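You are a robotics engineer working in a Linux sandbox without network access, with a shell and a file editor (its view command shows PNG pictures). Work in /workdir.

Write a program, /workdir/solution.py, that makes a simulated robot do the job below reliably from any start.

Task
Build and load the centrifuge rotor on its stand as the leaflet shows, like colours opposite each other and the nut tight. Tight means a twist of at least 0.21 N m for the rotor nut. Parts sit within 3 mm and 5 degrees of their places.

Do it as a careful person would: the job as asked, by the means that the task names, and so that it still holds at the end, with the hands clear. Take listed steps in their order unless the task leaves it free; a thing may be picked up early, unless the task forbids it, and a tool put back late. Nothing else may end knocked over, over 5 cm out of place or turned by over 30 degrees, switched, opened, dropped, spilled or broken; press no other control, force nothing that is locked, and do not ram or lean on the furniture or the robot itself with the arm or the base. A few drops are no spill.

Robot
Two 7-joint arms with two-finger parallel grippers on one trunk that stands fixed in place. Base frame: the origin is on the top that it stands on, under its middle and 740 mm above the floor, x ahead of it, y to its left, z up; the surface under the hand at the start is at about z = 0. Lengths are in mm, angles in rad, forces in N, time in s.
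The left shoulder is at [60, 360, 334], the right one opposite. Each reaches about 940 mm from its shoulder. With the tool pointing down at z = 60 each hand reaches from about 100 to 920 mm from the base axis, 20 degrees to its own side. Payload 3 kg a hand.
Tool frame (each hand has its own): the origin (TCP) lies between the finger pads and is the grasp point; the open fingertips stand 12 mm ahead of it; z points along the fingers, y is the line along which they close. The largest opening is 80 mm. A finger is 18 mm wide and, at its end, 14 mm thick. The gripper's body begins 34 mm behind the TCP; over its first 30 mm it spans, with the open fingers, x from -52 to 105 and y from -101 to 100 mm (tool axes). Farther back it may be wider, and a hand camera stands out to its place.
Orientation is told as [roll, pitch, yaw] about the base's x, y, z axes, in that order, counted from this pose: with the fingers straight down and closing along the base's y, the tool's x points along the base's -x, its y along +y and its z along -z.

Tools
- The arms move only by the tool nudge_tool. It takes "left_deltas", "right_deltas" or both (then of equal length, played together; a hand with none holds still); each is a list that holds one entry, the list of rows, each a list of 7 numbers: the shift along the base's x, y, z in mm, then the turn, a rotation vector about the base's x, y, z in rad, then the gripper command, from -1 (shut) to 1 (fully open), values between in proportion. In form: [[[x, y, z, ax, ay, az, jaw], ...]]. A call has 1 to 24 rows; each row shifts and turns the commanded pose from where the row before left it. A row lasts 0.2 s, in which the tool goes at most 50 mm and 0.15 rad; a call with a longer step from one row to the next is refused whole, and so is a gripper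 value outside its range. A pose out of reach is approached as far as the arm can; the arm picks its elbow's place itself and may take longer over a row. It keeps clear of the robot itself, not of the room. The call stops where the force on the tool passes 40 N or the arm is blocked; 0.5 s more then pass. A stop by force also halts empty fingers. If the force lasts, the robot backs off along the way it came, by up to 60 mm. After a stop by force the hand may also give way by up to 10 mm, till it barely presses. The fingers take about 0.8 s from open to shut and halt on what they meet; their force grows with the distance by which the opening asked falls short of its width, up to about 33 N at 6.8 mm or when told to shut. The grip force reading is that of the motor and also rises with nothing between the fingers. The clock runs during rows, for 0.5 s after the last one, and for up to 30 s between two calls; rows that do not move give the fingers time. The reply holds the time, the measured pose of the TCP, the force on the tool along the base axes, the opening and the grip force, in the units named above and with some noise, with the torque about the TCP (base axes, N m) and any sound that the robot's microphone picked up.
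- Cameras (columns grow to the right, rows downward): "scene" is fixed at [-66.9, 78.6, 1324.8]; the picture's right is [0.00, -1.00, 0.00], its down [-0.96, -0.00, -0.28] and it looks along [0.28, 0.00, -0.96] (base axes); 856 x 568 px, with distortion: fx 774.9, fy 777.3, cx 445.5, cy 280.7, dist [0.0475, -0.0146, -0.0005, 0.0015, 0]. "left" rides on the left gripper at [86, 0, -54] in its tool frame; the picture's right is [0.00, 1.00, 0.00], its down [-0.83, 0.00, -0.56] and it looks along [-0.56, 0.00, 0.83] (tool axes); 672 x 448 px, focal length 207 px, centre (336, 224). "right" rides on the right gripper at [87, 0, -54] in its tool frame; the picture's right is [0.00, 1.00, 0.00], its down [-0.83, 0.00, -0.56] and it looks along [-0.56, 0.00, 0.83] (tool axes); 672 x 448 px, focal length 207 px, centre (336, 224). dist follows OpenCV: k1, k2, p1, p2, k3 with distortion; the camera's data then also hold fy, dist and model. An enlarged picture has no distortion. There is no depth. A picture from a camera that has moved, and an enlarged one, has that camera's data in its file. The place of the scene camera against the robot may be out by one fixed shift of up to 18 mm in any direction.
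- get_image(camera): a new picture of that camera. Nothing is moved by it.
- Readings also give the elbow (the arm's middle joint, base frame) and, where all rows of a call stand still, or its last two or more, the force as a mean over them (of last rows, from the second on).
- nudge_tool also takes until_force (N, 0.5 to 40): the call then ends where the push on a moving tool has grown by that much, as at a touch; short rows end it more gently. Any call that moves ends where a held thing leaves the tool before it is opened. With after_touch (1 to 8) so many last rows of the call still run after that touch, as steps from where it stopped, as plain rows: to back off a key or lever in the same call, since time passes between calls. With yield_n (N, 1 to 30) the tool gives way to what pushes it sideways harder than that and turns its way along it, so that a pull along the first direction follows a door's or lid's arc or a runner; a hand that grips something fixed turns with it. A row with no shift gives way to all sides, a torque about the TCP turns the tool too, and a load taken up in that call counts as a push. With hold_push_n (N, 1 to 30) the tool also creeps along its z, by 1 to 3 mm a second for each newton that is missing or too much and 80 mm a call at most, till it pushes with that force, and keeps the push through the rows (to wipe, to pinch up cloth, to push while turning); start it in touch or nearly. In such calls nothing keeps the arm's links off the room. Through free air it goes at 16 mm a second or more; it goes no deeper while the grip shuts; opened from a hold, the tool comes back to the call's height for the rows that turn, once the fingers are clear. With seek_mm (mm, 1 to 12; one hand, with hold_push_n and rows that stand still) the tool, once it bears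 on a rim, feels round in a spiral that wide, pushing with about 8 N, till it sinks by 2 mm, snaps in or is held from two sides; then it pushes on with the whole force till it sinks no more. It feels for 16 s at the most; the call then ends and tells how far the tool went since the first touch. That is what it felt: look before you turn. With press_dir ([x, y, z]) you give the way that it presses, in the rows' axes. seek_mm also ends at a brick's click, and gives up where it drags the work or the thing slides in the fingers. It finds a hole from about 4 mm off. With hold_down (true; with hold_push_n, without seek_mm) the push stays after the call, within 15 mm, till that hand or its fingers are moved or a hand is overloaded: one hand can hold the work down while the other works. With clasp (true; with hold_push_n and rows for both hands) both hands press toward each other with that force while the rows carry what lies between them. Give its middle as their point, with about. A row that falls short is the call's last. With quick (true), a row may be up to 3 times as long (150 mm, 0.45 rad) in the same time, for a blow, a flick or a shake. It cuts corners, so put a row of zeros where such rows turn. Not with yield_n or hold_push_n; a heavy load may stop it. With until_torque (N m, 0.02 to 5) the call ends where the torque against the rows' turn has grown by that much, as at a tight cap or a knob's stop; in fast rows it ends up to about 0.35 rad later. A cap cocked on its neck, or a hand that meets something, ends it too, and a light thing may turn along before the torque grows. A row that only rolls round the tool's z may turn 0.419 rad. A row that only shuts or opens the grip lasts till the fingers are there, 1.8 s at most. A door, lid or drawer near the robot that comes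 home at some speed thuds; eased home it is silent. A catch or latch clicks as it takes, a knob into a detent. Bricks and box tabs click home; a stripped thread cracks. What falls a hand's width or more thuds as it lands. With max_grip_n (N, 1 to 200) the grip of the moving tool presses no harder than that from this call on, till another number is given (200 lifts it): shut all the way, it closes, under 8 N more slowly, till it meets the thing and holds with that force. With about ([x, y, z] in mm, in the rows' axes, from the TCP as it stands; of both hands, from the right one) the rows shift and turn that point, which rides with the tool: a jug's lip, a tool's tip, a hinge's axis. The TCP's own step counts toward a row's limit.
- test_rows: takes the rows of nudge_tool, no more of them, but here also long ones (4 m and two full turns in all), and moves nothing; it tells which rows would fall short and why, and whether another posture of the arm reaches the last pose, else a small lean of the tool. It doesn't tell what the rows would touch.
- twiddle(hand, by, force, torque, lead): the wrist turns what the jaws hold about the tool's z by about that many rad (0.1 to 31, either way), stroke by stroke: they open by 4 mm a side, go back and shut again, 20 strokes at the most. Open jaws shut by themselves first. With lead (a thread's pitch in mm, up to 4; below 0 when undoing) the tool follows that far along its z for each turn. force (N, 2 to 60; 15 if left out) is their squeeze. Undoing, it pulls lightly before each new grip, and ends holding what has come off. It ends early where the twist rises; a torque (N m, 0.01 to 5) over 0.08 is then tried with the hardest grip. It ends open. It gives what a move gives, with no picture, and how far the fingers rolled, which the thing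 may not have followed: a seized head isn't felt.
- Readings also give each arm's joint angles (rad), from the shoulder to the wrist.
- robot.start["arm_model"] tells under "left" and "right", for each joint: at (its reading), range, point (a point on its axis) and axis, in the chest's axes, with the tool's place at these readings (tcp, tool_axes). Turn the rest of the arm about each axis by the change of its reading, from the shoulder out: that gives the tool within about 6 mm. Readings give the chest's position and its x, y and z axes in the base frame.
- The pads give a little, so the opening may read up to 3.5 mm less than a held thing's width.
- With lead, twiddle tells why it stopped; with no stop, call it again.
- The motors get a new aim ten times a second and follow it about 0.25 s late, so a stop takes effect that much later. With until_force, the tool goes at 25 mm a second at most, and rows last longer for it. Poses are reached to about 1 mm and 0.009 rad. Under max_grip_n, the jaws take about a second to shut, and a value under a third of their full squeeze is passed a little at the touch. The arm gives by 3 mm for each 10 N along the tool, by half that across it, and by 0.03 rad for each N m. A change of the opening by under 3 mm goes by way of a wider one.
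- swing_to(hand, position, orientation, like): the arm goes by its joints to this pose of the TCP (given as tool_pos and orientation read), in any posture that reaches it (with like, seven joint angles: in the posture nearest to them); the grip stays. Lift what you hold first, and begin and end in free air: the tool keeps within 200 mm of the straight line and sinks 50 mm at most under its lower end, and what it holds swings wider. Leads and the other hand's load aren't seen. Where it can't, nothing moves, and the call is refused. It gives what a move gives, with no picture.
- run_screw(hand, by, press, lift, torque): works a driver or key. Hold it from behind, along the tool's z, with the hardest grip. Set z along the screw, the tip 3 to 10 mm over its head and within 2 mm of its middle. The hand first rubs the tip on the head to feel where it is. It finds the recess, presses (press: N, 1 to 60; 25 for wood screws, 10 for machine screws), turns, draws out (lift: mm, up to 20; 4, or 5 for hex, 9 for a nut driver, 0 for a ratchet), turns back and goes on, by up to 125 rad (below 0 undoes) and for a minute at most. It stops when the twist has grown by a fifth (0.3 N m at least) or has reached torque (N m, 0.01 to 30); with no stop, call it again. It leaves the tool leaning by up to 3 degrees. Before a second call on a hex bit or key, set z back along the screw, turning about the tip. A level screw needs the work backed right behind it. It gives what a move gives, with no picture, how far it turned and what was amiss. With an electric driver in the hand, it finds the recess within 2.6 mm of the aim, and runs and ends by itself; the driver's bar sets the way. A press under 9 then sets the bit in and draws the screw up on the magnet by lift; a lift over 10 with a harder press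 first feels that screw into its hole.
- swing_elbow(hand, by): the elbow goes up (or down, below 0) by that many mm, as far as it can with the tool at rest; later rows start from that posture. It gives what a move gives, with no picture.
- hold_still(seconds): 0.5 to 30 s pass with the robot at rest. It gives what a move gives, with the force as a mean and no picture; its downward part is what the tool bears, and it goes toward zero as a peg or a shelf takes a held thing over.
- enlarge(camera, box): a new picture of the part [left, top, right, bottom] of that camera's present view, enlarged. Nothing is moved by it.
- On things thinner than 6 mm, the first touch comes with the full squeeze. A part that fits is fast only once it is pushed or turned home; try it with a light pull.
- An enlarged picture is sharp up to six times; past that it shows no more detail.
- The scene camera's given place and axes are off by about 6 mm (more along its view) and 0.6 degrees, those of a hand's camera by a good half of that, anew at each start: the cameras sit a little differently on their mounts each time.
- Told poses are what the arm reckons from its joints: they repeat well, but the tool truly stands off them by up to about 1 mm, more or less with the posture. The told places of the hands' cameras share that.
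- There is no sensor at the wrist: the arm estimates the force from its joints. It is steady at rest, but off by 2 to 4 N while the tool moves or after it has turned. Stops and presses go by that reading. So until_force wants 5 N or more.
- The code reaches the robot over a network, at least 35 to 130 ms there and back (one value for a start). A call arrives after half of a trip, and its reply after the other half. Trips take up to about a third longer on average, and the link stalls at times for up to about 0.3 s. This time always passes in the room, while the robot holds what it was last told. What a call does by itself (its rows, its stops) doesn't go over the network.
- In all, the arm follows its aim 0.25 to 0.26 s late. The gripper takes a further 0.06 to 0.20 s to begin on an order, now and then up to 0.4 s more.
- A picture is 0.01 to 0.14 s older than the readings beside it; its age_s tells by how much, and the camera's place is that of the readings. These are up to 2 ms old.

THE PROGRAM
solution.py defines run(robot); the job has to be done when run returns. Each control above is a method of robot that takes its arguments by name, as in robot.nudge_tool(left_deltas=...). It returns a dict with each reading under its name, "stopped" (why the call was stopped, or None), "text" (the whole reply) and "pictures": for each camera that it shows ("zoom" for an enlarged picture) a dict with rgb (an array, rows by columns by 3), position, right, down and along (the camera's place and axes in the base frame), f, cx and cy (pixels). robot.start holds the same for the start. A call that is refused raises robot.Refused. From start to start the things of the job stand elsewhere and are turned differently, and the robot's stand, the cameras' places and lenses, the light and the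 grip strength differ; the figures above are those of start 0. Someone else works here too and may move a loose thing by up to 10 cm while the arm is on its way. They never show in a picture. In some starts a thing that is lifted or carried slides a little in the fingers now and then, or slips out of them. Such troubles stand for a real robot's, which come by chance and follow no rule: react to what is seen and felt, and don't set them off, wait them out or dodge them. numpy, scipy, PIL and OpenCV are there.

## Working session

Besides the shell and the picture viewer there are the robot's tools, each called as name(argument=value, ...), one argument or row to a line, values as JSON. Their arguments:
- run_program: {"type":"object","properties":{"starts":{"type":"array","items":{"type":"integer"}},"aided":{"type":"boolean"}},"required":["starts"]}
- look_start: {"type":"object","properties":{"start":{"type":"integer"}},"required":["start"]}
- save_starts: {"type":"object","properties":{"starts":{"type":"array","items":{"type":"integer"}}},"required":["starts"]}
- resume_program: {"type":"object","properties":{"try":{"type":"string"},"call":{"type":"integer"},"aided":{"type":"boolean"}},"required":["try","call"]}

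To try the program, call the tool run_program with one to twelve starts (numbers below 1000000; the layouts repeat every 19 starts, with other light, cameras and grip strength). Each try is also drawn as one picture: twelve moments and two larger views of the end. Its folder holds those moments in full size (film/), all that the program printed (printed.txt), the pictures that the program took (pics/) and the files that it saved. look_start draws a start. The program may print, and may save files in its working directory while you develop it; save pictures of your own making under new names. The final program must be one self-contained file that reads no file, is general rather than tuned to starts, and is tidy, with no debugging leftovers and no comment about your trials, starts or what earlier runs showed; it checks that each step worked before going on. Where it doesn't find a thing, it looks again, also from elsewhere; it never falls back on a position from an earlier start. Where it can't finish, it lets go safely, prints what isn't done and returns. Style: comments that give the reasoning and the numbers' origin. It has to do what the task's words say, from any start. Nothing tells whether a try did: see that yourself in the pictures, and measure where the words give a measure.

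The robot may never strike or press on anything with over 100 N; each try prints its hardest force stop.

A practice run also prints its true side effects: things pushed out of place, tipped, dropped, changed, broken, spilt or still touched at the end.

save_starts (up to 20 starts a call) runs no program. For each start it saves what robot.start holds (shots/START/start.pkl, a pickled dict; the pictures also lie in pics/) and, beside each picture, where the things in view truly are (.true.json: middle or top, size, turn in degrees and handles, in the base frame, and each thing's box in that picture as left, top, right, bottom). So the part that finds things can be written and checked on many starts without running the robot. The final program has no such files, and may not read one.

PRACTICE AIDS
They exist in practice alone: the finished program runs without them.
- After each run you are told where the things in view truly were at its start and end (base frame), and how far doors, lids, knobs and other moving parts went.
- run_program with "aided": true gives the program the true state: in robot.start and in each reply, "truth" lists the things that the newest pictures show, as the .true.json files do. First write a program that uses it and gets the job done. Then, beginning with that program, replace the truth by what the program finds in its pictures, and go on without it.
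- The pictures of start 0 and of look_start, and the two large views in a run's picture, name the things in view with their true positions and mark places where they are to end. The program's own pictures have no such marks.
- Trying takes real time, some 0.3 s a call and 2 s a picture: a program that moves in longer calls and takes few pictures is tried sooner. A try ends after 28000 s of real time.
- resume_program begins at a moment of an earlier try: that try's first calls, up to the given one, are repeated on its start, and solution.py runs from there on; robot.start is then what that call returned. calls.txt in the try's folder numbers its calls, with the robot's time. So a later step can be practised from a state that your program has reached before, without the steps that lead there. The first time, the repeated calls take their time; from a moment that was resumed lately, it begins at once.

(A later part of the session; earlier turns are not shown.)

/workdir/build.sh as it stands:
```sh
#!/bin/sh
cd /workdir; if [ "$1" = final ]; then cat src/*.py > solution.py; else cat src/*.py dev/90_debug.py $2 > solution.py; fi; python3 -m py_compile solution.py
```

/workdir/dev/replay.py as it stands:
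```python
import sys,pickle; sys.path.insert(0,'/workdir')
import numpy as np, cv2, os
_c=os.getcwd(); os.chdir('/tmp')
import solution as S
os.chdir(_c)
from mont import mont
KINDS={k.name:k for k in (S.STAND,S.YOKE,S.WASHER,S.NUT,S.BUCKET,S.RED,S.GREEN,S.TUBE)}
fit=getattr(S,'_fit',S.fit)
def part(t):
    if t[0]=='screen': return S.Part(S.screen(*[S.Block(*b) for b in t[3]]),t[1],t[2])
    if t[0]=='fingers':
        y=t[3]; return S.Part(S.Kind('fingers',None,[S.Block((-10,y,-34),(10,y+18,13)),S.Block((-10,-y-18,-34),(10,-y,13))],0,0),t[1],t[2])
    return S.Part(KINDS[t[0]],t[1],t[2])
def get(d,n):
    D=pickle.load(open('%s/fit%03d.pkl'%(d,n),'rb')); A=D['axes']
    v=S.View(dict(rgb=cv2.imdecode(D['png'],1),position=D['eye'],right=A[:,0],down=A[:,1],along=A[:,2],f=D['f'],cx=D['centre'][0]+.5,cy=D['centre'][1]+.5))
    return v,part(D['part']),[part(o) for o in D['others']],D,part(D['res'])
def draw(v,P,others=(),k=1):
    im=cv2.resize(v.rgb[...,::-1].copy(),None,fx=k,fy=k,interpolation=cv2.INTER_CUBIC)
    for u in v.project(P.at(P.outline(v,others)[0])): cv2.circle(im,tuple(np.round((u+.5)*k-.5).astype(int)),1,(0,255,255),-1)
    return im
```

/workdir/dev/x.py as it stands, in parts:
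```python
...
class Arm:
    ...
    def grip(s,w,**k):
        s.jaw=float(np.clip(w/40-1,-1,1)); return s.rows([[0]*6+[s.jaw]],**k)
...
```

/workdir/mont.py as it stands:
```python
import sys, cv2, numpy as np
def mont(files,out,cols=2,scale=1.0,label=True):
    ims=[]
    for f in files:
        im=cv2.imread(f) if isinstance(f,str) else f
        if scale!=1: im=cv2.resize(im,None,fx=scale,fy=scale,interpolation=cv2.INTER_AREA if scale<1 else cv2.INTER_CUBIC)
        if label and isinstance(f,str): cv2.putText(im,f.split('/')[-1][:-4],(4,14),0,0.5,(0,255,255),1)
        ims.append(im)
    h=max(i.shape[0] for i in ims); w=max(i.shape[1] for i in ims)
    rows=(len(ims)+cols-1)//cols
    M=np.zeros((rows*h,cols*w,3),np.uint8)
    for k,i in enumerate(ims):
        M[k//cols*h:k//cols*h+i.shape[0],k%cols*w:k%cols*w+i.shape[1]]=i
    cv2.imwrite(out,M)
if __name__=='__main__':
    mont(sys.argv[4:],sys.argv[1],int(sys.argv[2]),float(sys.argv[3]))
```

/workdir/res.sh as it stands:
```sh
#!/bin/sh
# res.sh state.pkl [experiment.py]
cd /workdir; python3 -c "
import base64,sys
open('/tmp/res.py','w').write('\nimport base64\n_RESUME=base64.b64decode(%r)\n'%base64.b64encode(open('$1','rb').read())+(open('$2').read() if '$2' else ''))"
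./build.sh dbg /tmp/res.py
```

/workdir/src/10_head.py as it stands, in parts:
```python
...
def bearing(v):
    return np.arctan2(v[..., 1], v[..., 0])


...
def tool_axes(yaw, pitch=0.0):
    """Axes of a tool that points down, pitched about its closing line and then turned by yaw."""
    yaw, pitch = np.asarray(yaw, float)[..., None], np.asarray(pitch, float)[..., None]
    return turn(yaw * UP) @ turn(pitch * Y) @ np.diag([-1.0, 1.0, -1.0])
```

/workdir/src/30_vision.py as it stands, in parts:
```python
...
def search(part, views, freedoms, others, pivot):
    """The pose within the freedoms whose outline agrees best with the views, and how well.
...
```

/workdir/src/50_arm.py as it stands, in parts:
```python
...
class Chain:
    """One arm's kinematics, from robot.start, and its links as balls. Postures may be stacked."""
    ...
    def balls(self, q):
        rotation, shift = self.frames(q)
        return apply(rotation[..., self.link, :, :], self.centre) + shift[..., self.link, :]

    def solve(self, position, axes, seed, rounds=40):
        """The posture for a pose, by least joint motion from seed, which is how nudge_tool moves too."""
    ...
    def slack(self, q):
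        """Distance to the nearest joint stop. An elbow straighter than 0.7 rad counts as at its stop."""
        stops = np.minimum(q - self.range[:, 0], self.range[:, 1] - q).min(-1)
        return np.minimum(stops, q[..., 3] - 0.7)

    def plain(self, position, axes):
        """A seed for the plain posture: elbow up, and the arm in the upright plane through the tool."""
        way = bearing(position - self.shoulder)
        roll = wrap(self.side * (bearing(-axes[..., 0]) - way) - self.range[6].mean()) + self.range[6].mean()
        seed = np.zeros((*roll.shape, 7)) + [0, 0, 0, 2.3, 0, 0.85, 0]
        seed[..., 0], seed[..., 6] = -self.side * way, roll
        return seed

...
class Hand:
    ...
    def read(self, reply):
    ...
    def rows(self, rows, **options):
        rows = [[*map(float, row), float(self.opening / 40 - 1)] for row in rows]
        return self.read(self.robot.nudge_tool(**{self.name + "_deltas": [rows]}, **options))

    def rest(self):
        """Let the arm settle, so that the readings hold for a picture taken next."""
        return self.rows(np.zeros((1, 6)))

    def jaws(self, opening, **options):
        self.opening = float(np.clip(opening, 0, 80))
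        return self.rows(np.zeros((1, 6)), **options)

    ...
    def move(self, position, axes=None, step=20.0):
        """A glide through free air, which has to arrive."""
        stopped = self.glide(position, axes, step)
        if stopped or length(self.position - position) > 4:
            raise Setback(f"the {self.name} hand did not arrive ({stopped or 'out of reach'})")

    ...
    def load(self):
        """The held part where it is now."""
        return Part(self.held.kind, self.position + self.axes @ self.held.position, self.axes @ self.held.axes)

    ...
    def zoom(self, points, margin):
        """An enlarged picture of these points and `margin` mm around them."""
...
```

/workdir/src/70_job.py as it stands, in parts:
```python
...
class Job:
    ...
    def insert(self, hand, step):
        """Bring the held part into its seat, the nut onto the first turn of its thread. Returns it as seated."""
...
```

```bash
cd /workdir; grep -n -B14 -A14 "left the tool" runs/022_start21/log.txt | cut -c1-260 | head -60; echo ====22;  awk '/STEP 8/{p=1} p' runs/022_start22/log.txt | cut -c1-330 | head -30; echo ===24; grep -B3 -A3 "blocked" runs/022_start24/log.txt | cut -c1-300
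```

```text
1-[1]   glide left at [602.1, 317.3, 330.5] miss [0.4, 0.4, 0.5] rot 0 F [-0.2, -1.1, -0.8] w 80.0
2-[2]   glide right at [572.3, -127.3, 334.9] miss [0.0, 0.0, 0.1] rot 0 F [1.0, 0.4, -2.7] w 80.0
3-[63] calibrate right [364.83, 89.81, 0.0] -0.06 cpu 3.55
4-[90] calibrate left [365.22, 89.71, 0.0] -0.21 cpu 3.83
5-[90] look_around mounts [[1.6, -5.7, 5.5, 2.6, -0.8, 3.7], [0.1, 3.4, -3.2, 6.2, 2.0, 3.1]] [('yoke', 365, 284), ('bucke', 173, -182), ('bucke', 220, 54), ('bucke', 355, -159), ('bucke', 297, -297), ('tube', 420, 412), ('tube', 424, 460), ('red a', 472, -136
6-[90] STEP 0 yoke call 69
7-[90] plan_pick yoke [365.16, 284.25, 0.0] right yaw 60.0 lean 0.0 [1.13, 0.84, 0.0, 1.5, -0.0, 0.81, 0.08] cpu 0.41
8-[116]   fit 13 yoke 0.67 top [363.58, 284.33, 28.0] d [-1.58, 0.07, 0.0] turn [0.0, 0.0, 0.42]
9-[122]   glide right at [363.9, 284.7, 50.4] miss [0.32, 0.37, 0.4] rot [-0.4, 0.1, 0.28] F [1.4, 0.5, -1.0] w 53.9
10-[123]   glide right at [364.0, 284.3, 25.3] miss [0.42, -0.03, 0.3] rot [0.2, -0.11, -0.18] F [-0.5, 0.5, 1.2] w 53.9
11-[127]   glide right at [363.6, 283.8, 70.2] miss [-0.3, -0.5, -0.1] rot 0 F [0.5, 0.9, -2.6] w 37.5
12-[127] plan_put held [0.26, 0.29, 25.3] [0.97, 0.18, -0.0, 2.24, 0.0, 0.72, -0.12] cpu 0.02
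13:[129]   STOP right stopped (right hand): the held thing left the tool; the commanded pose is now the measured one [370.7, 267.5, 156.5] F [0.8, 0.8, 1.1] w 0.0 []
14:[129] PRINT SETBACK the right arm was stopped on its way (stopped (right hand): the held thing left the tool; the commanded pose is now the measured one)
15-[132]   glide right at [368.3, 269.0, 215.2] miss [-2.4, 1.5, -1.3] rot 0 F [0.6, -0.3, -0.3] w 0.0
16-[132] plan_put held [0.26, 0.29, 25.3] [1.16, 0.84, -0.0, 1.55, -0.0, 0.75, 0.07] cpu 0.04
17-[135]   STOP right stopped in row 6 (right hand): the force on the tool changed by as much as was asked; the commanded pose now lies on the row's line, as far along as the tool got [340.5, 284.5, 40.3] F [0.0, -0.7, 1.6] w 0.0 []
18-[135]   glide right at [340.5, 284.5, 40.3] miss [0.18, -0.49, 18.0] rot [0.15, 0.05, -0.14] F [0.0, -0.7, 1.6] w 0.0
19-[138]   glide right at [340.1, 285.1, 69.7] miss [-0.3, 0.7, -0.6] rot 0 F [0.6, 0.4, -1.7] w 54.2
20-[138] put_down [340.0, 285.0, 0.0] cpu 0.11
21-[176] look_around mounts [[1.6, -5.7, 5.5, 2.6, -0.8, 3.7], [0.1, 3.4, -3.2, 6.2, 2.0, 3.1]] [('yoke', 374, 287), ('bucke', 173, -182), ('bucke', 220, 54), ('bucke', 355, -159), ('bucke', 297, -296), ('tube', 424, 460), ('tube', 421, 412), ('red a', 472, -1
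22-[176] STEP 0 yoke call 116
23-[176] plan_pick yoke [374.29, 287.29, 0.0] right yaw 60.0 lean 0.0 [1.12, 0.86, 0.0, 1.46, -0.0, 0.82, 0.07] cpu 0.33
24-[199]   fit 14 yoke 0.68 top [373.16, 287.45, 28.0] d [-1.13, 0.16, -0.0] turn [0.0, 0.0, 0.07]
25-[204]   glide right at [373.5, 287.2, 50.7] miss [0.34, -0.25, 0.7] rot [0.06, 0.1, -0.01] F [-0.8, -0.5, 0.6] w 54.2
26-[206]   glide right at [373.5, 287.4, 25.3] miss [0.34, -0.05, 0.3] rot [0.06, 0.1, -0.01] F [0.2, 0.5, 1.2] w 54.2
27-[209]   glide right at [372.9, 287.0, 70.3] miss [-0.5, -0.5, -0.1] rot 0 F [0.1, 1.0, -2.9] w 37.5
28-[209] plan_put held [0.16, 0.13, 25.4] [0.97, 0.18, -0.0, 2.23, 0.0, 0.72, -0.06] cpu 0.02
====22
[676] STEP 8 red adapter call 277
[676] plan_pick red adapter [471.52, -1.27, 0.0] NONE cpu 0.27
[676] PRINT SETBACK no red adapter is to be seen where a hand can get at it
[680]   glide left at [367.0, 52.8, 226.0] miss [0.2, 0.3, 0.0] rot 0 F [0.0, 0.9, -0.1] w 50.5
[696]   STOP left stopped (left hand): the arm was blocked (forearm on something outside); the commanded pose is now the measured one [234.1, 138.5, 301.3] F [-2.6, 2.3, -0.5] w 50.5 []
[696] PRINT SETBACK the left arm was stopped on its way (stopped (left hand): the arm was blocked (forearm on something outside); the commanded pose is now the measured one)
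[734] look_around mounts [[-0.6, -0.1, 0.4, 4.2, 4.0, -1.1], [0.1, -1.0, 2.6, -0.9, -2.2, 2.2]] [('tube', 467, 311), ('tube', 478, 265), ('red a', 472, -1), ('green', 255, -99), ('green', 113, -55)] stand [365.13, -9.8, 0.0] cpu 7.74
[734] STEP 8 red adapter call 315
[734] plan_pick red adapter [471.74, -1.39, 0.0] NONE cpu 0.26
[734] PRINT SETBACK no red adapter is to be seen where a hand can get at it
===24
[643]   fit 65 tube 0.1 top [366.09, 50.33, 215.55] d [0.85, -3.05, 5.55] turn [0.0, 0.0, 0.0]
[647]   fit 66 tube 0.2 top [364.1, 51.09, 203.13] d [-1.13, -2.29, -6.87] turn [0.0, 0.0, 0.0]
[647] PRINT SETBACK the tube is not in its seat
[669]   STOP left stopped (left hand): the arm was blocked (forearm on something outside); the commanded pose is now the measured one [234.6, 139.3, 300.3] F [-0.8, -1.5, -2.7] w 51.0 []
[669] PRINT SETBACK the left arm was stopped on its way (stopped (left hand): the arm was blocked (forearm on something outside); the commanded pose is now the measured one)
[706] look_around mounts [[1.8, 1.3, -1.8, 1.1, -4.1, 2.5], [0.8, -1.0, 0.6, -0.7, 5.9, -1.0]] [('tube', 422, 313)] stand [365.24, -9.62, 0.0] cpu 5.65
[706] STEP 11 tube call 398
[706] plan_pick tube [422.37, 313.29, 4.0] right yaw 60.0 lean 0.0 [1.08, 0.88, 0.0, 1.16, -0.0, 1.1, 0.03] cpu 0.27
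```

```bash
cd /workdir; grep -n "69[0-9]\.\|68[0-9]\." runs/022_start22/calls.txt; ls runs/022_start22/film runs/022_start22/pics | head -40; cat > /tmp/q.py <<'E'
import sys,pickle; sys.path.insert(0,'/workdir/dev')
from replay import *
D=pickle.load(open('/workdir/runs/022_start22/state_277.pkl','rb'))
ch=S.Chain(D['start'],'left'); print(D['walls'],D['boxes'])
for yaw in (-3.1,-2.9,-2.7):
    p=np.array([234.1,138.5,301.3]); A=S.tool_axes(yaw)
    q,f=ch.solve(p,A,ch.plain(p,A)); print(q.round(2),f, ch.slack(q))
    B=ch.balls(q)
    for l in range(2,8): print(l,B[ch.link==l][[0,-1]].round().tolist())
E
python3 /tmp/q.py
```

```text
279:279 681.8 s swing_to
280:280 681.9 s get_image
281:281 684.1 s swing_to
282:282 684.2 s get_image
283:283 687.4 s swing_to
284:284 690.5 s swing_to
285:285 690.6 s get_image
286:286 693.1 s swing_to
287:287 693.2 s get_image
288:288 695.9 s swing_to
289:289 698.7 s swing_to
runs/022_start22/film:
00_0s.png
01_18s.png
02_39s.png
03_62s.png
04_89s.png
05_123s.png
06_156s.png
07_185s.png
08_340s.png
09_515s.png
10_642s.png
11_734s.png

runs/022_start22/pics:
000_left.json
000_left.png
000_right.json
000_right.png
000_scene.json
000_scene.png
007_left.json
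007_left.png
009_left.json
009_left.png
013_left.json
013_left.png
016_left.json
016_left.png
018_left.json
018_left.png
026_right.json
026_right.png
028_right.json
028_right.png
032_right.json
032_right.png
034_right.json
034_right.png
037_right.json
[742. 594.] [(array([647.46903165, -60.        , 101.87164365]), array([[ 0.89100652,  0.        ,  0.4539905 ],
       [ 0.        ,  1.        ,  0.        ],
       [-0.4539905 ,  0.        ,  0.89100652]]), array([ 70, 220, 150])), (array([ 671.46903165, -780.        ,  101.87164365]), array([[ 0.89100652,  0.        ,  0.4539905 ],
       [ 0.        ,  1.        ,  0.        ],
       [-0.4539905 ,  0.        ,  0.89100652]]), array([ 70, 220, 150]))]
[ 0.9  -0.87 -0.    2.89 -0.    1.12 -2.2 ] True 0.14791886988217318
2 [[6.0, 318.0, 334.0], [-20.0, 462.0, 444.0]]
3 [[-20.0, 462.0, 444.0], [-96.0, 477.0, 601.0]]
4 [[-15.0, 540.0, 601.0], [29.0, 399.0, 626.0]]
5 [[29.0, 399.0, 626.0], [156.0, 189.0, 508.0]]
6 [[188.0, 214.0, 508.0], [234.0, 138.0, 471.0]]
7 [[234.0, 139.0, 461.0], [236.0, 87.0, 313.0]]
[ 0.9  -0.87 -0.    2.89 -0.    1.12 -2.  ] True 0.14791949799463255
2 [[6.0, 318.0, 334.0], [-20.0, 462.0, 444.0]]
3 [[-20.0, 462.0, 444.0], [-96.0, 477.0, 601.0]]
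4 [[-15.0, 540.0, 601.0], [29.0, 399.0, 626.0]]
5 [[29.0, 399.0, 626.0], [156.0, 189.0, 508.0]]
6 [[188.0, 214.0, 508.0], [234.0, 138.0, 471.0]]
7 [[234.0, 139.0, 461.0], [247.0, 88.0, 313.0]]
[ 0.9  -0.87 -0.    2.89 -0.    1.12 -1.8 ] True 0.1479180830216742
2 [[6.0, 318.0, 334.0], [-20.0, 462.0, 444.0]]
3 [[-20.0, 462.0, 444.0], [-96.0, 477.0, 601.0]]
4 [[-15.0, 540.0, 601.0], [29.0, 399.0, 626.0]]
5 [[29.0, 399.0, 626.0], [156.0, 189.0, 508.0]]
6 [[188.0, 214.0, 508.0], [234.0, 138.0, 471.0]]
7 [[234.0, 139.0, 461.0], [256.0, 91.0, 313.0]]
```

```bash
cd /workdir; cat > dev/sumr.py <<'E'
import sys,re
for d in sys.argv[1:]:
    print('==',d); L=open(d+'/log.txt').read().split('\n'); line=''
    for l in L:
        t=l.split(' ')[0]
        if 'STEP' in l: print(line) if line else 0; line=t+' '+' '.join(l.split()[2:-2])[:9].ljust(9)+' c'+l.split()[-1]
        elif 'plan_pick' in l:
            m=re.search(r'(left|right) yaw (\S+) lean (\S+)',l); line+=' %s%s/%s'%(m.group(1)[0],m.group(2)[:-2],m.group(3)[:-2]) if m else ' NONE'
        elif 'plan_put' in l: h=eval(re.search(r'held (\[.*?\])',l).group(1))
        elif 'check_grip' in l:
            g=eval(re.search(r'held (\[.*?\])',l).group(1)); line+=' grip(%.1f %.1f t%s)'%(g[0]-h[0],g[2]-h[2],re.search(r'tilt (\S+)',l).group(1)[:4])
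        elif ' fit ' in l:
            m=re.search(r'fit (\d+) (.*?) (\S+) top .*? d (\[.*?\])',l); line+=' %s:%s'%(m.group(1),m.group(3)[1:] if m.group(3)[0]=='0' else m.group(3)); last=m.group(4)
        elif 'STOP' in l:
            line+=' <'+('touch' if 'changed by' in l else 'sank' if 'sank' in l else 'TIGHT' if 'torque asked' in l else l.split('STOP')[1][:90])+'>'
        elif 'PRINT' in l: line+=' !!'+l.split('PRINT')[1][:110]
        elif 'put_down' in l or 'TRUTH' in l or 'route' in l or 'strangers' in l or 'NOTE' in l: line+=' {'+l.split(None,1)[1][:80].strip()+'}'
    print(line)
E
python3 dev/sumr.py runs/022_start2{0,1,2,4} | cut -c1-260
```

```text
== runs/022_start20
[92] 0 yoke    c69 r60/0 13:.67 14:.54 grip(-0.2 0.7 t0.08) 15:.58 16:.57
[141] 1 washer  c93 r-180/12 17:.69 {TRUTH tilted clamp washer [134.0, 23.0, 165.0] 28 111.0} {TRUTH tilted clamp washer [251.0, -3.0, 192.0] 28 59.0} 18:.52 grip(-2.0 1.2 t11.4) 19:.57 20:.67
[190] 2 nut     c124 r90/0 21:.85 {TRUTH tilted rotor nut [415.0, 79.0, 266.0] 23 -112.0} 22:.75 grip(-2.2 1.3 t0.49) 23:.59 <sank> 24:.75 25:.74 <TIGHT> 26:.73 27:.79
[425] 3 bucket  c158 r15/0 28:.69 29:.65 grip(-0.5 0.5 t0.02) 30:.65 31:.7
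[451] 4 bucket  c178 r30/0 {strangers [('bucket', [130.0, -85.0, 0.0])]} !! SETBACK things have been moved near the bucket
[504] 4 bucket  c214 l-165/0 32:.83 {route left 4 cpu 1.15} {TRUTH tilted rotor bucket [330.0, -100.0, 233.0] 18 -109.0} {TRUTH tilted rotor bucket [399.0, 37.0, 206.0] 10 -70.0} 33:.65 grip(-0.9 0.6 t0.18) 34:.72 <touch> 35:.8
[552] 5 bucket  c240 l-75/0 36:.74 37:.69 grip(-0.5 0.2 t0.15) 38:.69 <touch> 39:.77
[579] 6 bucket  c261 l-60/0 40:.84 41:.76 grip(-0.1 0.3 t0.23) 42:.69 43:.83
[608] 7 red ada c283 l-75/0 44:.84 45:.68 grip(0.0 0.2 t0.46) 46:.79 47:.84
[635] 8 red ada c305 r-240/0 48:.79 {route right 4 cpu 2.34} {TRUTH tilted tube adapter [76.0, -84.0, 68.0] 9 92.0} {TRUTH tilted tube adapter [169.0, -59.0, 78.0] 18 78.0} {TRUTH tilted tube adapter [204.0, 45.0, 151.0] 31 78.0} {TRUTH tilted tube adapter [25
[685] 9 green a c336 l-150/0 52:.84 {TRUTH tilted tube adapter [248.0, -115.0, 107.0] 16 179.0} 53:.77 grip(0.3 0.5 t0.34) 54:.83 55:.87
[719] 10 green  c360 l-75/0 56:.81 57:.71 grip(0.1 0.2 t0.3) 58:.78 59:.86
[746] 11 tube   c382 r60/0 60:.51 61:.83 grip(0.2 3.2 t1.12) 62:.83 63:.16 64:.14 65:.18 !! SETBACK the tube is not in its seat
[830] 11 tube   c440 r60/0 66:.62 {TRUTH tilted tube adapter [315.0, 51.0, 115.0] 11 16.0} {TRUTH tilted purple-capped tube [316.0, 53.0, 106.0] 15 -103.0} 67:.76 grip(-1.8 3.4 t0.23) 68:.36 {TRUTH tilted tube adapter [315.0, 51.0, 116.0] 13 16.0} {TRUTH tilte
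[940] 11 tube   c500 !! SETBACK no tube is to be seen where a hand can get at it
== runs/022_start21
[90] 0 yoke    c69 r60/0 13:.67 < right stopped (right hand): the held thing left the tool; the commanded pose is now the m> !! SETBACK the right arm was stopped on its way (stopped (right hand): the held thing left the tool; the command <touch> {put_down [340
[176] 0 yoke    c116 r60/0 14:.68 15:.61 grip(-0.6 0.6 t0.18) 16:.67 17:.64
[224] 1 washer  c140 r90/0 18:.77 19:.57 grip(-0.4 0.2 t0.42) 20:.67 <touch> <touch> <sank> 21:.77
[258] 2 nut     c165 l-225/0 22:.8 {route left 4 cpu 0.96} {TRUTH tilted rotor nut [295.0, 483.0, 69.0] 11 1.0} {TRUTH tilted rotor nut [324.0, 501.0, 93.0] 16 -30.0} {TRUTH tilted rotor nut [341.0, 377.0, 86.0] 16 -29.0} {TRUTH tilted rotor nut [423.0, 251.0,
[491] 3 bucket  c206 r60/0 29:.8 30:.76 grip(-0.3 0.5 t0.28) 31:.71 <touch> 32:.76
[523] 4 bucket  c229 l-60/0 33:.75 34:.64 grip(-0.9 0.5 t0.45) 35:.67 36:.75
[555] 5 bucket  c252 l-75/0 37:.6 38:.69 grip(-0.7 0.4 t0.41) 39:.65 <touch> 40:.75
[583] 6 bucket  c272 l-75/0 41:.78 42:.72 grip(-0.8 0.4 t0.12) 43:.62 44:.79
[610] 7 red ada c294 l-75/0 45:.75 46:.68 grip(-0.1 0.4 t0.3) 47:.71 48:.81
[638] 8 red ada c317 r45/0 49:.78 50:.72 grip(-0.0 0.4 t0.32) 51:.77 52:.81
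[666] 9 green a c340 l-75/0 53:.76 54:.71 grip(-0.3 0.2 t0.3) 55:.79 56:.83
[693] 10 green  c362 l-60/0 57:.73 58:.66 grip(0.0 0.4 t0.33) 59:.76 <touch> 60:.85
[717] 11 tube   c383 l60/0 61:.83 62:.7 grip(-1.3 0.9 t0.06) 63:.82 64:.13 65:.19 66:.22 !! SETBACK the tube is not in its seat
[786] 11 tube   c436 l15/0 67:.78 !! SETBACK the left arm was stopped on its way (None) <touch> {TRUTH tilted purple-capped tube [290.0, -90.0, 10.0] 87 -101.0} {put_down [235.0, -90.0, 0.0] cpu 0.35} {TRUTH tilted purple-capped tube [289.0, -90.0, 9.0] 88 -99
[856] 11 tube   c483 !! SETBACK no tube is to be seen where a hand can get at it
== runs/022_start22
[93] 0 yoke    c69 r60/0 13:.7 14:.61 grip(-0.1 0.4 t0.13) 15:.61 16:.6
[141] 1 washer  c92 r75/0 17:.75 18:.56 grip(-1.0 0.4 t0.73) 19:.64 <touch> 20:.73
[176] 2 nut     c119 r-225/0 21:.8 {TRUTH tilted rotor nut [263.0, 68.0, 82.0] 14 -144.0} 22:.77 grip(-0.8 0.5 t0.15) 23:.64 <touch> <sank> 24:.79 25:.78 26:.78 27:.79 <TIGHT> 28:.79 29:.8
[518] 3 bucket  c162 r15/0 30:.74 31:.65 grip(-0.5 0.4 t0.12) 32:.68 <touch> 33:.7
[543] 4 bucket  c182 l-45/0 34:.75 35:.62 grip(0.6 0.6 t0.26) 36:.61 37:.7
[578] 5 bucket  c205 l-75/0 38:.73 39:.64 grip(-0.7 0.6 t0.4) 40:.63 <touch> 41:.66
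[609] 6 bucket  c227 r-15/0 42:.77 43:.68 grip(-1.0 0.4 t0.23) 44:.67 45:.73
[644] 7 red ada c252 NONE l-45/0 46:.76 47:.6 grip(0.0 0.6 t0.46) 48:.69 49:.73
[676] 8 red ada c277 NONE !! SETBACK no red adapter is to be seen where a hand can get at it < left stopped (left hand): the arm was blocked (forearm on something outside); the command> !! SETBACK the left arm was stopped on its way (stopped (left hand): the a
[734] 8 red ada c315 NONE !! SETBACK no red adapter is to be seen where a hand can get at it
== runs/022_start24
[91] 0 yoke    c69 r-210/0 13:.73 {TRUTH tilted rotor yoke [235.0, 341.0, 58.0] 15 19.0} {TRUTH tilted rotor yoke [294.0, 184.0, 110.0] 26 -20.0} {TRUTH tilted rotor yoke [365.0, -12.0, 209.0] 15 -88.0} {TRUTH tilted rotor yoke [365.0, -11.0, 177.0] 15 -87.0} 
[145] 1 washer  c95 r60/0 18:.7 19:.54 grip(-0.0 -0.2 t0.17) 20:.66 21:.71
[171] 2 nut     c117 l-135/0 22:.79 23:.76 grip(-0.6 0.4 t0.13) 24:.65 <sank> 25:.78 26:.74 <TIGHT> 27:.73 28:.79
[378] 3 bucket  c153 r-210/0 29:.75 30:.71 grip(-0.6 0.0 t0.6) 31:.68 32:.77
[413] 4 bucket  c176 r30/0 33:.75 34:.72 grip(-0.3 0.1 t0.47) 35:.71 36:.8
[442] 5 bucket  c197 l-75/0 37:.66 38:.67 grip(-0.5 0.3 t0.42) 39:.65 <touch> 40:.7
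[472] 6 bucket  c219 l-75/12 41:.71 42:.74 grip(-0.4 0.4 t11.9) 43:.54 44:.8
[505] 7 red ada c242 l-45/0 45:.81 46:.62 grip(0.0 0.4 t0.32) 47:.72 48:.78
[535] 8 red ada c266 l-75/0 49:.79 50:.72 grip(0.1 0.3 t0.4) 51:.81 52:.88
[558] 9 green a c287 r75/0 53:.81 54:.69 grip(-0.2 0.1 t0.09) 55:.76 56:.84
[587] 10 green  c310 r-30/0 57:.82 58:.66 grip(0.2 -0.1 t0.3) 59:.72 <touch> 60:.78
[615] 11 tube   c331 r60/0 61:.75 62:.86 grip(-0.8 0.3 t0.13) 63:.86 64:.21 65:.1 66:.2 !! SETBACK the tube is not in its seat < left stopped (left hand): the arm was blocked (forearm on something outside); the command> !! SETBACK the left arm was stopped on i
[706] 11 tube   c398 r60/0 67:.78 {TRUTH tilted tube adapter [364.0, 51.0, 115.0] 12 -97.0} {TRUTH tilted purple-capped tube [366.0, 53.0, 106.0] 16 -98.0} 68:.81 grip(-1.9 0.3 t0.34) 69:.37 {TRUTH tilted tube adapter [364.0, 51.0, 116.0] 14 -97.0} {TRUTH tilt
```

```bash
cd /workdir; for r in 22 21; do awk '/STEP 2 /{p=1} /STEP 3 /{p=0} p' runs/022_start$r/log.txt | grep -v TRUTH | cut -c1-200 | sed 's/stopped in row.*measured one//; s/; the commanded pose.*got//' | tail -n +7; done; awk '/STEP 1 /{p=1} /STEP 2 /{p=0} p' runs/022_start21/log.txt | grep -v TRUTH | cut -c1-280 | sed 's/; the commanded pose.*got//' | tail -n +7
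```

```text
[197] plan_put held [0.16, -0.28, 16.4] [0.85, 0.0, -0.0, 2.51, 0.0, 0.62, 0.07] cpu 0.04
[202]   fit 22 nut 0.77 top [365.48, -9.1, 179.19] d [0.28, 0.74, -0.51] turn [0.1, -0.1, -0.0]
[202] check_grip held [-0.59, 0.05, 16.91] tilt 0.15 cpu 0.29
[202]   fit 23 yoke 0.64 top [365.68, -9.19, 127.54] d [0.55, 0.61, -0.46] turn [0.0, 0.0, -0.23]
[204]   glide right at [365.1, -9.6, 172.9] miss [-0.19, 0.08, 0.45] rot [0.14, -0.14, -0.18] F [-1.8, 1.1, 0.9] w 29.3
[205]   glide right at [365.3, -9.6, 168.4] miss [0.01, 0.08, -0.05] rot [-0.3, 0.39, -0.18] F [-1.4, 1.2, 0.1] w 29.3
[206]   glide right at [365.2, -9.4, 165.3] miss [-0.09, 0.28, -0.15] rot [0.18, -0.18, 0.33] F [-1.3, 0.5, 0.8] w 29.3
[208]   STOP right stopped in row 4 (right hand): the force on the tool changed by as much as was asked [365.3, -9.9, 160.1
[208]   glide right at [365.3, -9.9, 160.1] miss [0.1, -0.5, 0.3] rot 0 F [-0.1, 2.0, -0.9] w 29.3
[213]   STOP right  [365.6, -9.6, 159.8] F [1.6, 1.0, -0.5] w 29.3 []
[279]   fit 24 nut 0.79 top [365.36, -10.07, 155.83] d [0.23, -0.27, 0.33] turn [0.0, 0.0, 0.0]
[280]   glide right at [365.7, -10.5, 156.4] miss [0.0, 0.0, 0.57] rot 0 F [-0.6, -0.6, -0.9] w 45.6
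[340]   fit 25 nut 0.78 top [365.51, -9.83, 152.65] d [0.38, -0.03, -0.2] turn [0.0, 0.0, 0.0]
[342]   glide right at [365.1, -10.0, 152.6] miss [0.0, 0.0, -0.05] rot 0 F [0.1, 0.2, -0.1] w 44.8
[405]   fit 26 nut 0.78 top [365.7, -10.59, 151.28] d [0.57, -0.79, -0.72] turn [0.0, 0.0, 0.0]
[406]   glide right at [365.7, -9.5, 151.3] miss [0.1, 0.1, 0.02] rot 0 F [-1.0, 0.8, 0.5] w 44.5
[475]   fit 27 nut 0.79 top [365.57, -10.52, 151.24] d [0.44, -0.72, -0.76] turn [0.0, 0.0, 0.0]
[476]   glide right at [366.6, -10.8, 151.1] miss [0.1, -0.2, -0.14] rot 0 F [-1.2, 0.2, -0.7] w 46.0
[515]   STOP right the twist at the wrist rose to the torque asked for [365.1, -10.3, 151.9] F [-0.6, 0.0, -1.5] w 45.6 []
[515]   fit 28 nut 0.79 top [365.46, -9.73, 150.92] d [0.33, 0.07, -1.08] turn [0.0, 0.0, 0.0]
[518]   glide right at [365.2, -9.4, 181.7] miss [0.1, 0.9, -0.2] rot 0 F [0.1, -0.1, -1.7] w 45.6
[518]   fit 29 nut 0.8 top [364.81, -11.04, 152.28] d [-0.32, -1.24, 0.28] turn [0.0, 0.0, 0.0]
[280] plan_put held [0.49, -0.43, 16.4] [0.72, -0.14, 0.0, 2.69, -0.0, 0.6, -0.06] cpu 0.04
[280]   route left 4 cpu 0.96
[291]   fit 23 nut 0.84 top [366.05, 89.36, 179.43] d [1.1, -0.43, -0.77] turn [0.36, 0.36, 0.0]
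[291] check_grip held [-0.46, 0.04, 17.17] tilt 0.41 cpu 0.27
[291]   fit 24 yoke 0.64 top [365.73, 89.64, 127.65] d [0.71, -0.12, -0.35] turn [0.0, 0.0, -0.19]
[293]   glide left at [365.4, 89.7, 172.5] miss [0.13, -0.29, -0.32] rot [-0.01, -0.25, -0.12] F [0.0, 0.9, 0.7] w 28.8
[294]   glide left at [365.4, 90.5, 168.8] miss [0.13, 0.51, -0.02] rot [-0.17, 0.32, -0.13] F [-0.2, 0.3, -0.8] w 28.8
[294]   glide left at [365.5, 89.4, 165.7] miss [0.23, -0.59, -0.12] rot [-0.01, -0.25, -0.12] F [0.9, 0.6, 1.1] w 28.8
[296]   STOP left stopped in row 4 (left hand): the force on the tool changed by as much as was asked [364.6, 89.9, 160.1] 
[296]   glide left at [364.6, 89.9, 160.1] miss [-0.9, 0.5, -0.1] rot 0 F [-0.7, -1.5, -1.9] w 28.5
[302]   STOP left  [364.6, 89.8, 160.0] F [-1.6, 0.8, -2.0] w 28.5 []
[365]   fit 25 nut 0.8 top [364.21, 89.7, 154.87] d [-0.82, -0.06, -0.28] turn [0.0, 0.0, 0.0]
[367]   glide left at [365.0, 89.9, 155.0] miss [0.0, 0.0, 0.13] rot 0 F [-1.7, 0.3, -3.0] w 45.0
[428]   fit 26 nut 0.8 top [365.11, 89.33, 152.51] d [0.08, -0.43, 0.51] turn [0.0, 0.0, 0.0]
[429]   glide left at [364.8, 89.6, 152.5] miss [0.0, -0.1, -0.01] rot 0 F [-2.3, 0.6, -2.8] w 45.0
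[488]   STOP left the twist at the wrist rose to the torque asked for [365.2, 89.4, 150.4] F [-2.4, 0.4, -2.6] w 44.3 []
[488]   fit 27 nut 0.84 top [365.09, 89.66, 151.81] d [0.07, -0.1, -0.19] turn [0.0, 0.0, 0.0]
[491]   glide left at [364.9, 89.4, 180.2] miss [-0.3, 0.0, -0.1] rot 0 F [-0.6, -0.2, -3.8] w 46.5
[491]   fit 28 nut 0.79 top [364.81, 90.07, 152.22] d [-0.22, 0.31, 0.22] turn [0.0, 0.0, 0.0]
[237] plan_put held [-0.46, -0.24, 13.4] [0.98, 0.2, 0.0, 2.25, -0.01, 0.69, -0.07] cpu 0.05
[241]   fit 19 washer 0.57 top [364.33, 90.59, 171.59] d [-0.1, 0.56, -0.21] turn [0.03, -0.02, 0.0]
[241] check_grip held [-0.9, 0.12, 13.62] tilt 0.42 cpu 0.27
[241]   fit 20 yoke 0.67 top [365.0, 90.37, 127.34] d [-0.02, 0.61, -0.66] turn [0.0, 0.0, 0.13]
[243]   glide right at [364.8, 89.4, 168.7] miss [0.24, -0.1, -0.25] rot [0.16, 0.1, -0.2] F [-0.8, 0.8, -0.1] w 33.2
[244]   glide right at [364.7, 89.6, 165.5] miss [0.14, 0.1, 0.55] rot [-0.38, -0.05, 0.31] F [-2.1, -0.9, 0.1] w 33.2
[245]   glide right at [364.8, 89.4, 161.5] miss [0.24, -0.1, -0.45] rot [0.16, 0.1, -0.26] F [-1.6, -0.6, -0.3] w 33.2
[247]   STOP right stopped in row 10 (right hand): the force on the tool changed by as much as was asked [364.9, 89.9, 146.1] F [0.5, 1.3, -1.7] w 33.2 []
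[247]   glide right at [364.9, 89.9, 146.1] miss [0.1, 0.5, 6.15] rot 0 F [0.5, 1.3, -1.7] w 33.2
[249]   STOP right stopped in row 5 (right hand): the force on the tool changed by as much as was asked [364.7, 89.9, 144.9] F [0.0, -0.1, 0.0] w 33.2 []
[249]   glide right at [364.7, 89.9, 144.9] miss [-0.2, 0.0, 4.95] rot 0 F [0.0, -0.1, 0.0] w 33.2
[255]   STOP right stopped in row 2 (right hand): it sank and bears again, or is held from two sides; the commanded pose is now the measured one [365.4, 90.9, 140.2] F [-0.1, 1.7, -0.5] w 32.5 []
[256]   glide right at [365.4, 90.9, 140.2] miss [0.0, 0.0, 0.25] rot 0 F [0.0, 2.8, -0.2] w 32.5
[258]   glide right at [365.4, 91.0, 169.7] miss [0.0, 0.1, -0.4] rot 0 F [0.0, -0.8, 0.2] w 49.6
[258]   fit 21 washer 0.77 top [364.71, 89.7, 135.87] d [-0.32, -0.06, -0.13] turn [0.0, 0.0, 0.0]
```

```bash
cd /workdir; cat > /tmp/e1.py <<'E'
def _experiment(job):
    h=job.hands[0]
    def yaw(r): return [(t['yaw'],t['centre'][2]) for t in r['truth'] if 'nut' in t['name']]
    h.move(np.array([*h.position[:2],152.]),step=8); h.zoom([h.position],30)
    def roll(a,n,tag):
        out=[]
        for i in range(n):
            r=h.rows([np.concatenate([np.zeros(3),a*h.axes[:,2]])]); out.append('%.0f:%.2f:%s'%(np.degrees(bearing(h.axes[:,1])),h.moment[2],yaw(r)[0][0] if yaw(r) else '?')+('STOP' if r['stopped'] else '')+(' SOUND' if 'sound' in r['text'] else ''))
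        print(tag,'w',h.width,' '.join(out))
    roll(0.05,4,'open +'); roll(-0.05,4,'open -')
    h.jaws(0); h.rest(); print(h.moment)
    roll(-0.04,14,'undo'); roll(0.04,30,'do up')
    roll(-0.02,8,'undo')
E
./res.sh runs/022_start24/state_153.pkl /tmp/e1.py
```

```text
(no output)
```

resume_program(
  try="022_start24",
  call=153,
  aided=true,
)

```text
start 24: the program ran to its end; ended at 431 s after 66 calls; force stops 0; side effects: cr nut is still touched; picture: runs/023_start24/film.png
truly, at the start (base frame, mm): rotor yoke middle [233.0, 341.0, 14.0], turned 17.0 degrees; clamp washer middle [363.0, 183.0, 4.0], turned 68.0 degrees; rotor bucket middle [233.0, -201.0, 43.0], turned -10.0 degrees; tube adapter middle [314.0, -269.0, 23.0], turned -98.0 degrees; rotor bucket middle [489.0, -16.0, 43.0], turned 55.0 degrees; tube adapter middle [390.0, -152.0, 23.0], turned -102.0 degrees; rotor bucket middle [468.0, -177.0, 43.0], turned 172.0 degrees; tube adapter middle [246.0, -270.0, 23.0], turned 132.0 degrees; rotor bucket middle [359.0, -398.0, 43.0], turned -129.0 degrees; tube adapter middle [276.0, 125.0, 23.0], turned 126.0 degrees; purple-capped tube middle [413.0, 267.0, 64.0], turned -102.0 degrees; purple-capped tube middle [422.0, 314.0, 64.0], turned -102.0 degrees; rotor nut middle [161.0, 13.0, 8.0], turned 65.0 degrees; tube stand middle [417.0, 290.0, 33.0], turned -102.0 degrees; leaflet middle [642.0, -5.0, 133.0], turned -89.0 degrees; carton of spares middle [645.0, 440.0, 30.0], turned -90.0 degrees
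truly, at the end (base frame, mm): rotor yoke middle [365.0, -10.0, 114.0], turned -90.0 degrees; clamp washer middle [366.0, -10.0, 132.0], turned 53.0 degrees; rotor bucket middle [233.0, -201.0, 43.0], turned -10.0 degrees; tube adapter middle [314.0, -269.0, 23.0], turned -98.0 degrees; rotor bucket middle [489.0, -16.0, 43.0], turned 55.0 degrees; tube adapter middle [390.0, -152.0, 23.0], turned -102.0 degrees; rotor bucket middle [468.0, -177.0, 43.0], turned 172.0 degrees; tube adapter middle [246.0, -270.0, 23.0], turned 132.0 degrees; rotor bucket middle [359.0, -398.0, 43.0], turned -129.0 degrees; tube adapter middle [276.0, 125.0, 23.0], turned 126.0 degrees; purple-capped tube middle [413.0, 267.0, 64.0], turned -102.0 degrees; purple-capped tube middle [422.0, 314.0, 64.0], turned -102.0 degrees; rotor nut middle [365.0, -10.0, 144.0], turned 118.0 degrees; rotor stand middle [365.0, -10.0, 73.0], turned -90.0 degrees; leaflet middle [642.0, -5.0, 133.0], turned -89.0 degrees; tube stand middle [417.0, 290.0, 33.0], turned -102.0 degrees
open + w 45.4 -50:-0.01:133.0 -53:-0.06:133.0 -56:0.02:133.0 -59:0.00:133.0
open - w 45.4 -56:-0.05:133.0 -53:-0.10:133.0 -50:-0.01:133.0 -47:0.00:133.0
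[ 0.48 -0.15 -0.03]
undo w 29.3 -45:-0.34:135.0 -43:-0.24:137.0 -40:-0.23:139.0 -38:-0.30:142.0 -36:-0.31:144.0 -34:-0.23:146.0 -31:-0.12:149.0 -29:-0.21:151.0 -27:-0.15:153.0 -24:-0.03:156.0 -22:-0.09:158.0 -20:0.00:160.0 -17:-0.14:162.0 -15:-0.16:165.0
do up w 28.8 -17:0.09:163.0 -19:-0.07:160.0 -22:0.05:158.0 -24:0.04:156.0 -26:0.00:154.0 -29:0.00:151.0 -31:0.00:149.0 -33:0.11:147.0 -35:0.06:145.0 -37:0.01:142.0 -40:0.13:140.0 -42:0.02:138.0 -44:0.11:136.0 -47:0.06:134.0 -49:0.21:132.0 -51:0.16:132.0 -53:0.17:131.0 -56:0.09:131.0 -58:0.00:131.0 -61:0.10:131.0 -62:0.17:131.0 -65:0.28:130.0 -67:0.30:128.0 -69:0.34:126.0 -71:0.19:124.0 -74:0.32:123.0 -76:0.33:121.0 -78:0.30:119.0 -80:0.36:117.0 -83:0.50:116.0
undo w 28.6 -83:-0.16:116.0 -82:-0.41:116.0 -81:-0.21:116.0 -80:-0.51:116.0 -79:-0.45:116.0 -78:-0.42:117.0 -77:-0.55:117.0 -75:-0.70:118.0
```

```bash
cd /workdir; cat > /tmp/e1.py <<'E'
def _experiment(job):
    h=job.hands[0]
    def yaw(r): return [(t['yaw'],t['centre'][2]) for t in r['truth'] if 'nut' in t['name']]
    h.move(np.array([*h.position[:2],152.]),step=8); h.zoom([h.position],30)
    def roll(a,n,tag):
        out=[]
        for i in range(n):
            r=h.rows([np.concatenate([np.zeros(3),a*h.axes[:,2]])]); out.append('%.2f:%.0f'%(h.moment[2],yaw(r)[0][0])+('STOP' if r['stopped'] else '')+(' SOUND' if 'sound' in r['text'] else ''))
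        print(tag,'w',h.width,' '.join(out))
    for force,tq in ((30,0.45),(30,0.45),(15,0.45),(30,0.6)):
        h.jaws(0); h.rest(); roll(-0.4,4,'undo'); t=_ST['t']
        for k in range(2):
            r=h.read(job.robot.twiddle(hand=h.name,by=6,force=force,torque=tq,lead=1.25)); h.opening=h.width
            print(force,tq,r['stopped'],r['fingers rolled'],r['strokes'],yaw(r),h.position,'t',round(_ST['t']-t),'sound' in r['text'])
        h.move(np.array([*h.position[:2],152.]))
    h.jaws(0); roll(0.06,30,'on')
E
./res.sh runs/022_start24/state_153.pkl /tmp/e1.py
```

```text
(no output)
```

resume_program(
  try="022_start24",
  call=153,
  aided=true,
)

```text
start 24: the program ran to its end; ended at 610 s after 71 calls; force stops 0; side effects: cr nut is still touched; picture: runs/024_start24/film.png
truly, at the start (base frame, mm): rotor yoke middle [233.0, 341.0, 14.0], turned 17.0 degrees; clamp washer middle [363.0, 183.0, 4.0], turned 68.0 degrees; rotor bucket middle [233.0, -201.0, 43.0], turned -10.0 degrees; tube adapter middle [314.0, -269.0, 23.0], turned -98.0 degrees; rotor bucket middle [489.0, -16.0, 43.0], turned 55.0 degrees; tube adapter middle [390.0, -152.0, 23.0], turned -102.0 degrees; rotor bucket middle [468.0, -177.0, 43.0], turned 172.0 degrees; tube adapter middle [246.0, -270.0, 23.0], turned 132.0 degrees; rotor bucket middle [359.0, -398.0, 43.0], turned -129.0 degrees; tube adapter middle [276.0, 125.0, 23.0], turned 126.0 degrees; purple-capped tube middle [413.0, 267.0, 64.0], turned -102.0 degrees; purple-capped tube middle [422.0, 314.0, 64.0], turned -102.0 degrees; rotor nut middle [161.0, 13.0, 8.0], turned 65.0 degrees; tube stand middle [417.0, 290.0, 33.0], turned -102.0 degrees; leaflet middle [642.0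, -5.0, 133.0], turned -89.0 degrees; carton of spares middle [645.0, 440.0, 30.0], turned -90.0 degrees
truly, at the end (base frame, mm): rotor yoke middle [365.0, -10.0, 114.0], turned -90.0 degrees; clamp washer middle [365.0, -9.0, 132.0], turned 53.0 degrees; rotor bucket middle [233.0, -201.0, 43.0], turned -10.0 degrees; tube adapter middle [314.0, -269.0, 23.0], turned -98.0 degrees; rotor bucket middle [489.0, -16.0, 43.0], turned 55.0 degrees; tube adapter middle [390.0, -152.0, 23.0], turned -102.0 degrees; rotor bucket middle [468.0, -177.0, 43.0], turned 172.0 degrees; tube adapter middle [246.0, -270.0, 23.0], turned 132.0 degrees; rotor bucket middle [359.0, -398.0, 43.0], turned -129.0 degrees; tube adapter middle [276.0, 125.0, 23.0], turned 126.0 degrees; purple-capped tube middle [413.0, 267.0, 64.0], turned -102.0 degrees; purple-capped tube middle [422.0, 314.0, 64.0], turned -102.0 degrees; rotor nut middle [365.0, -10.0, 144.0], turned 110.0 degrees; rotor stand middle [365.0, -10.0, 73.0], turned -90.0 degrees; leaflet middle [642.0, -5.0, 133.0], turned -89.0 degrees; tube stand middle [417.0, 290.0, 33.0], turned -102.0 degrees
undo w 29.3 -0.24:156 -0.02:179 -0.05:-158 0.11:-135
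30 0.45 the twist at the wrist rose to the torque asked for 1.518 3 [(122.0, 144.0)] [365.1  -8.8 152.5] t 16 False
30 0.45 the twist at the wrist rose to the torque asked for 0.017 2 [(119.0, 144.0)] [365.4  -8.3 152.7] t 28 False
undo w 28.6 -0.24:141 0.05:164 0.00:-173 0.14:-150
30 0.45 the twist at the wrist rose to the torque asked for 1.518 3 [(114.0, 144.0)] [365.1  -9.5 152.5] t 15 False
30 0.45 the twist at the wrist rose to the torque asked for 0.017 2 [(114.0, 144.0)] [365.2  -9.7 152.4] t 27 False
undo w 28.4 -0.31:135 0.07:158 0.19:-179 0.22:-156
15 0.45 the twist at the wrist rose to the torque asked for 3.456 4 [(128.0, 144.0)] [365.2  -9.5 152. ] t 26 False
15 0.45 None 6.004 4 [(125.0, 144.0)] [366.   -9.3 152.8] t 60 False
undo w 28.6 -0.15:146 -0.21:169 -0.14:-168 0.00:-145
30 0.6 the twist at the wrist rose to the torque asked for 1.518 4 [(114.0, 144.0)] [365.1  -8.5 151.7] t 25 False
30 0.6 the twist at the wrist rose to the torque asked for 4.311 5 [(113.0, 144.0)] [364.8  -9.5 153.2] t 63 False
on w 28.6 0.09:113 0.13:113 0.43:113 0.43:112 0.30:112 0.30:112 0.20:112 0.08:112 0.14:112 0.00:112 -0.07:112 0.24:112 0.36:111 0.24:111 0.33:111 0.27:111 0.13:111 0.14:111 0.04:111 0.11:111 0.22:111 0.35:110 0.40:110 0.26:110 0.16:110 0.26:110 0.14:110 0.00:110 0.06:110 0.36:110
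```

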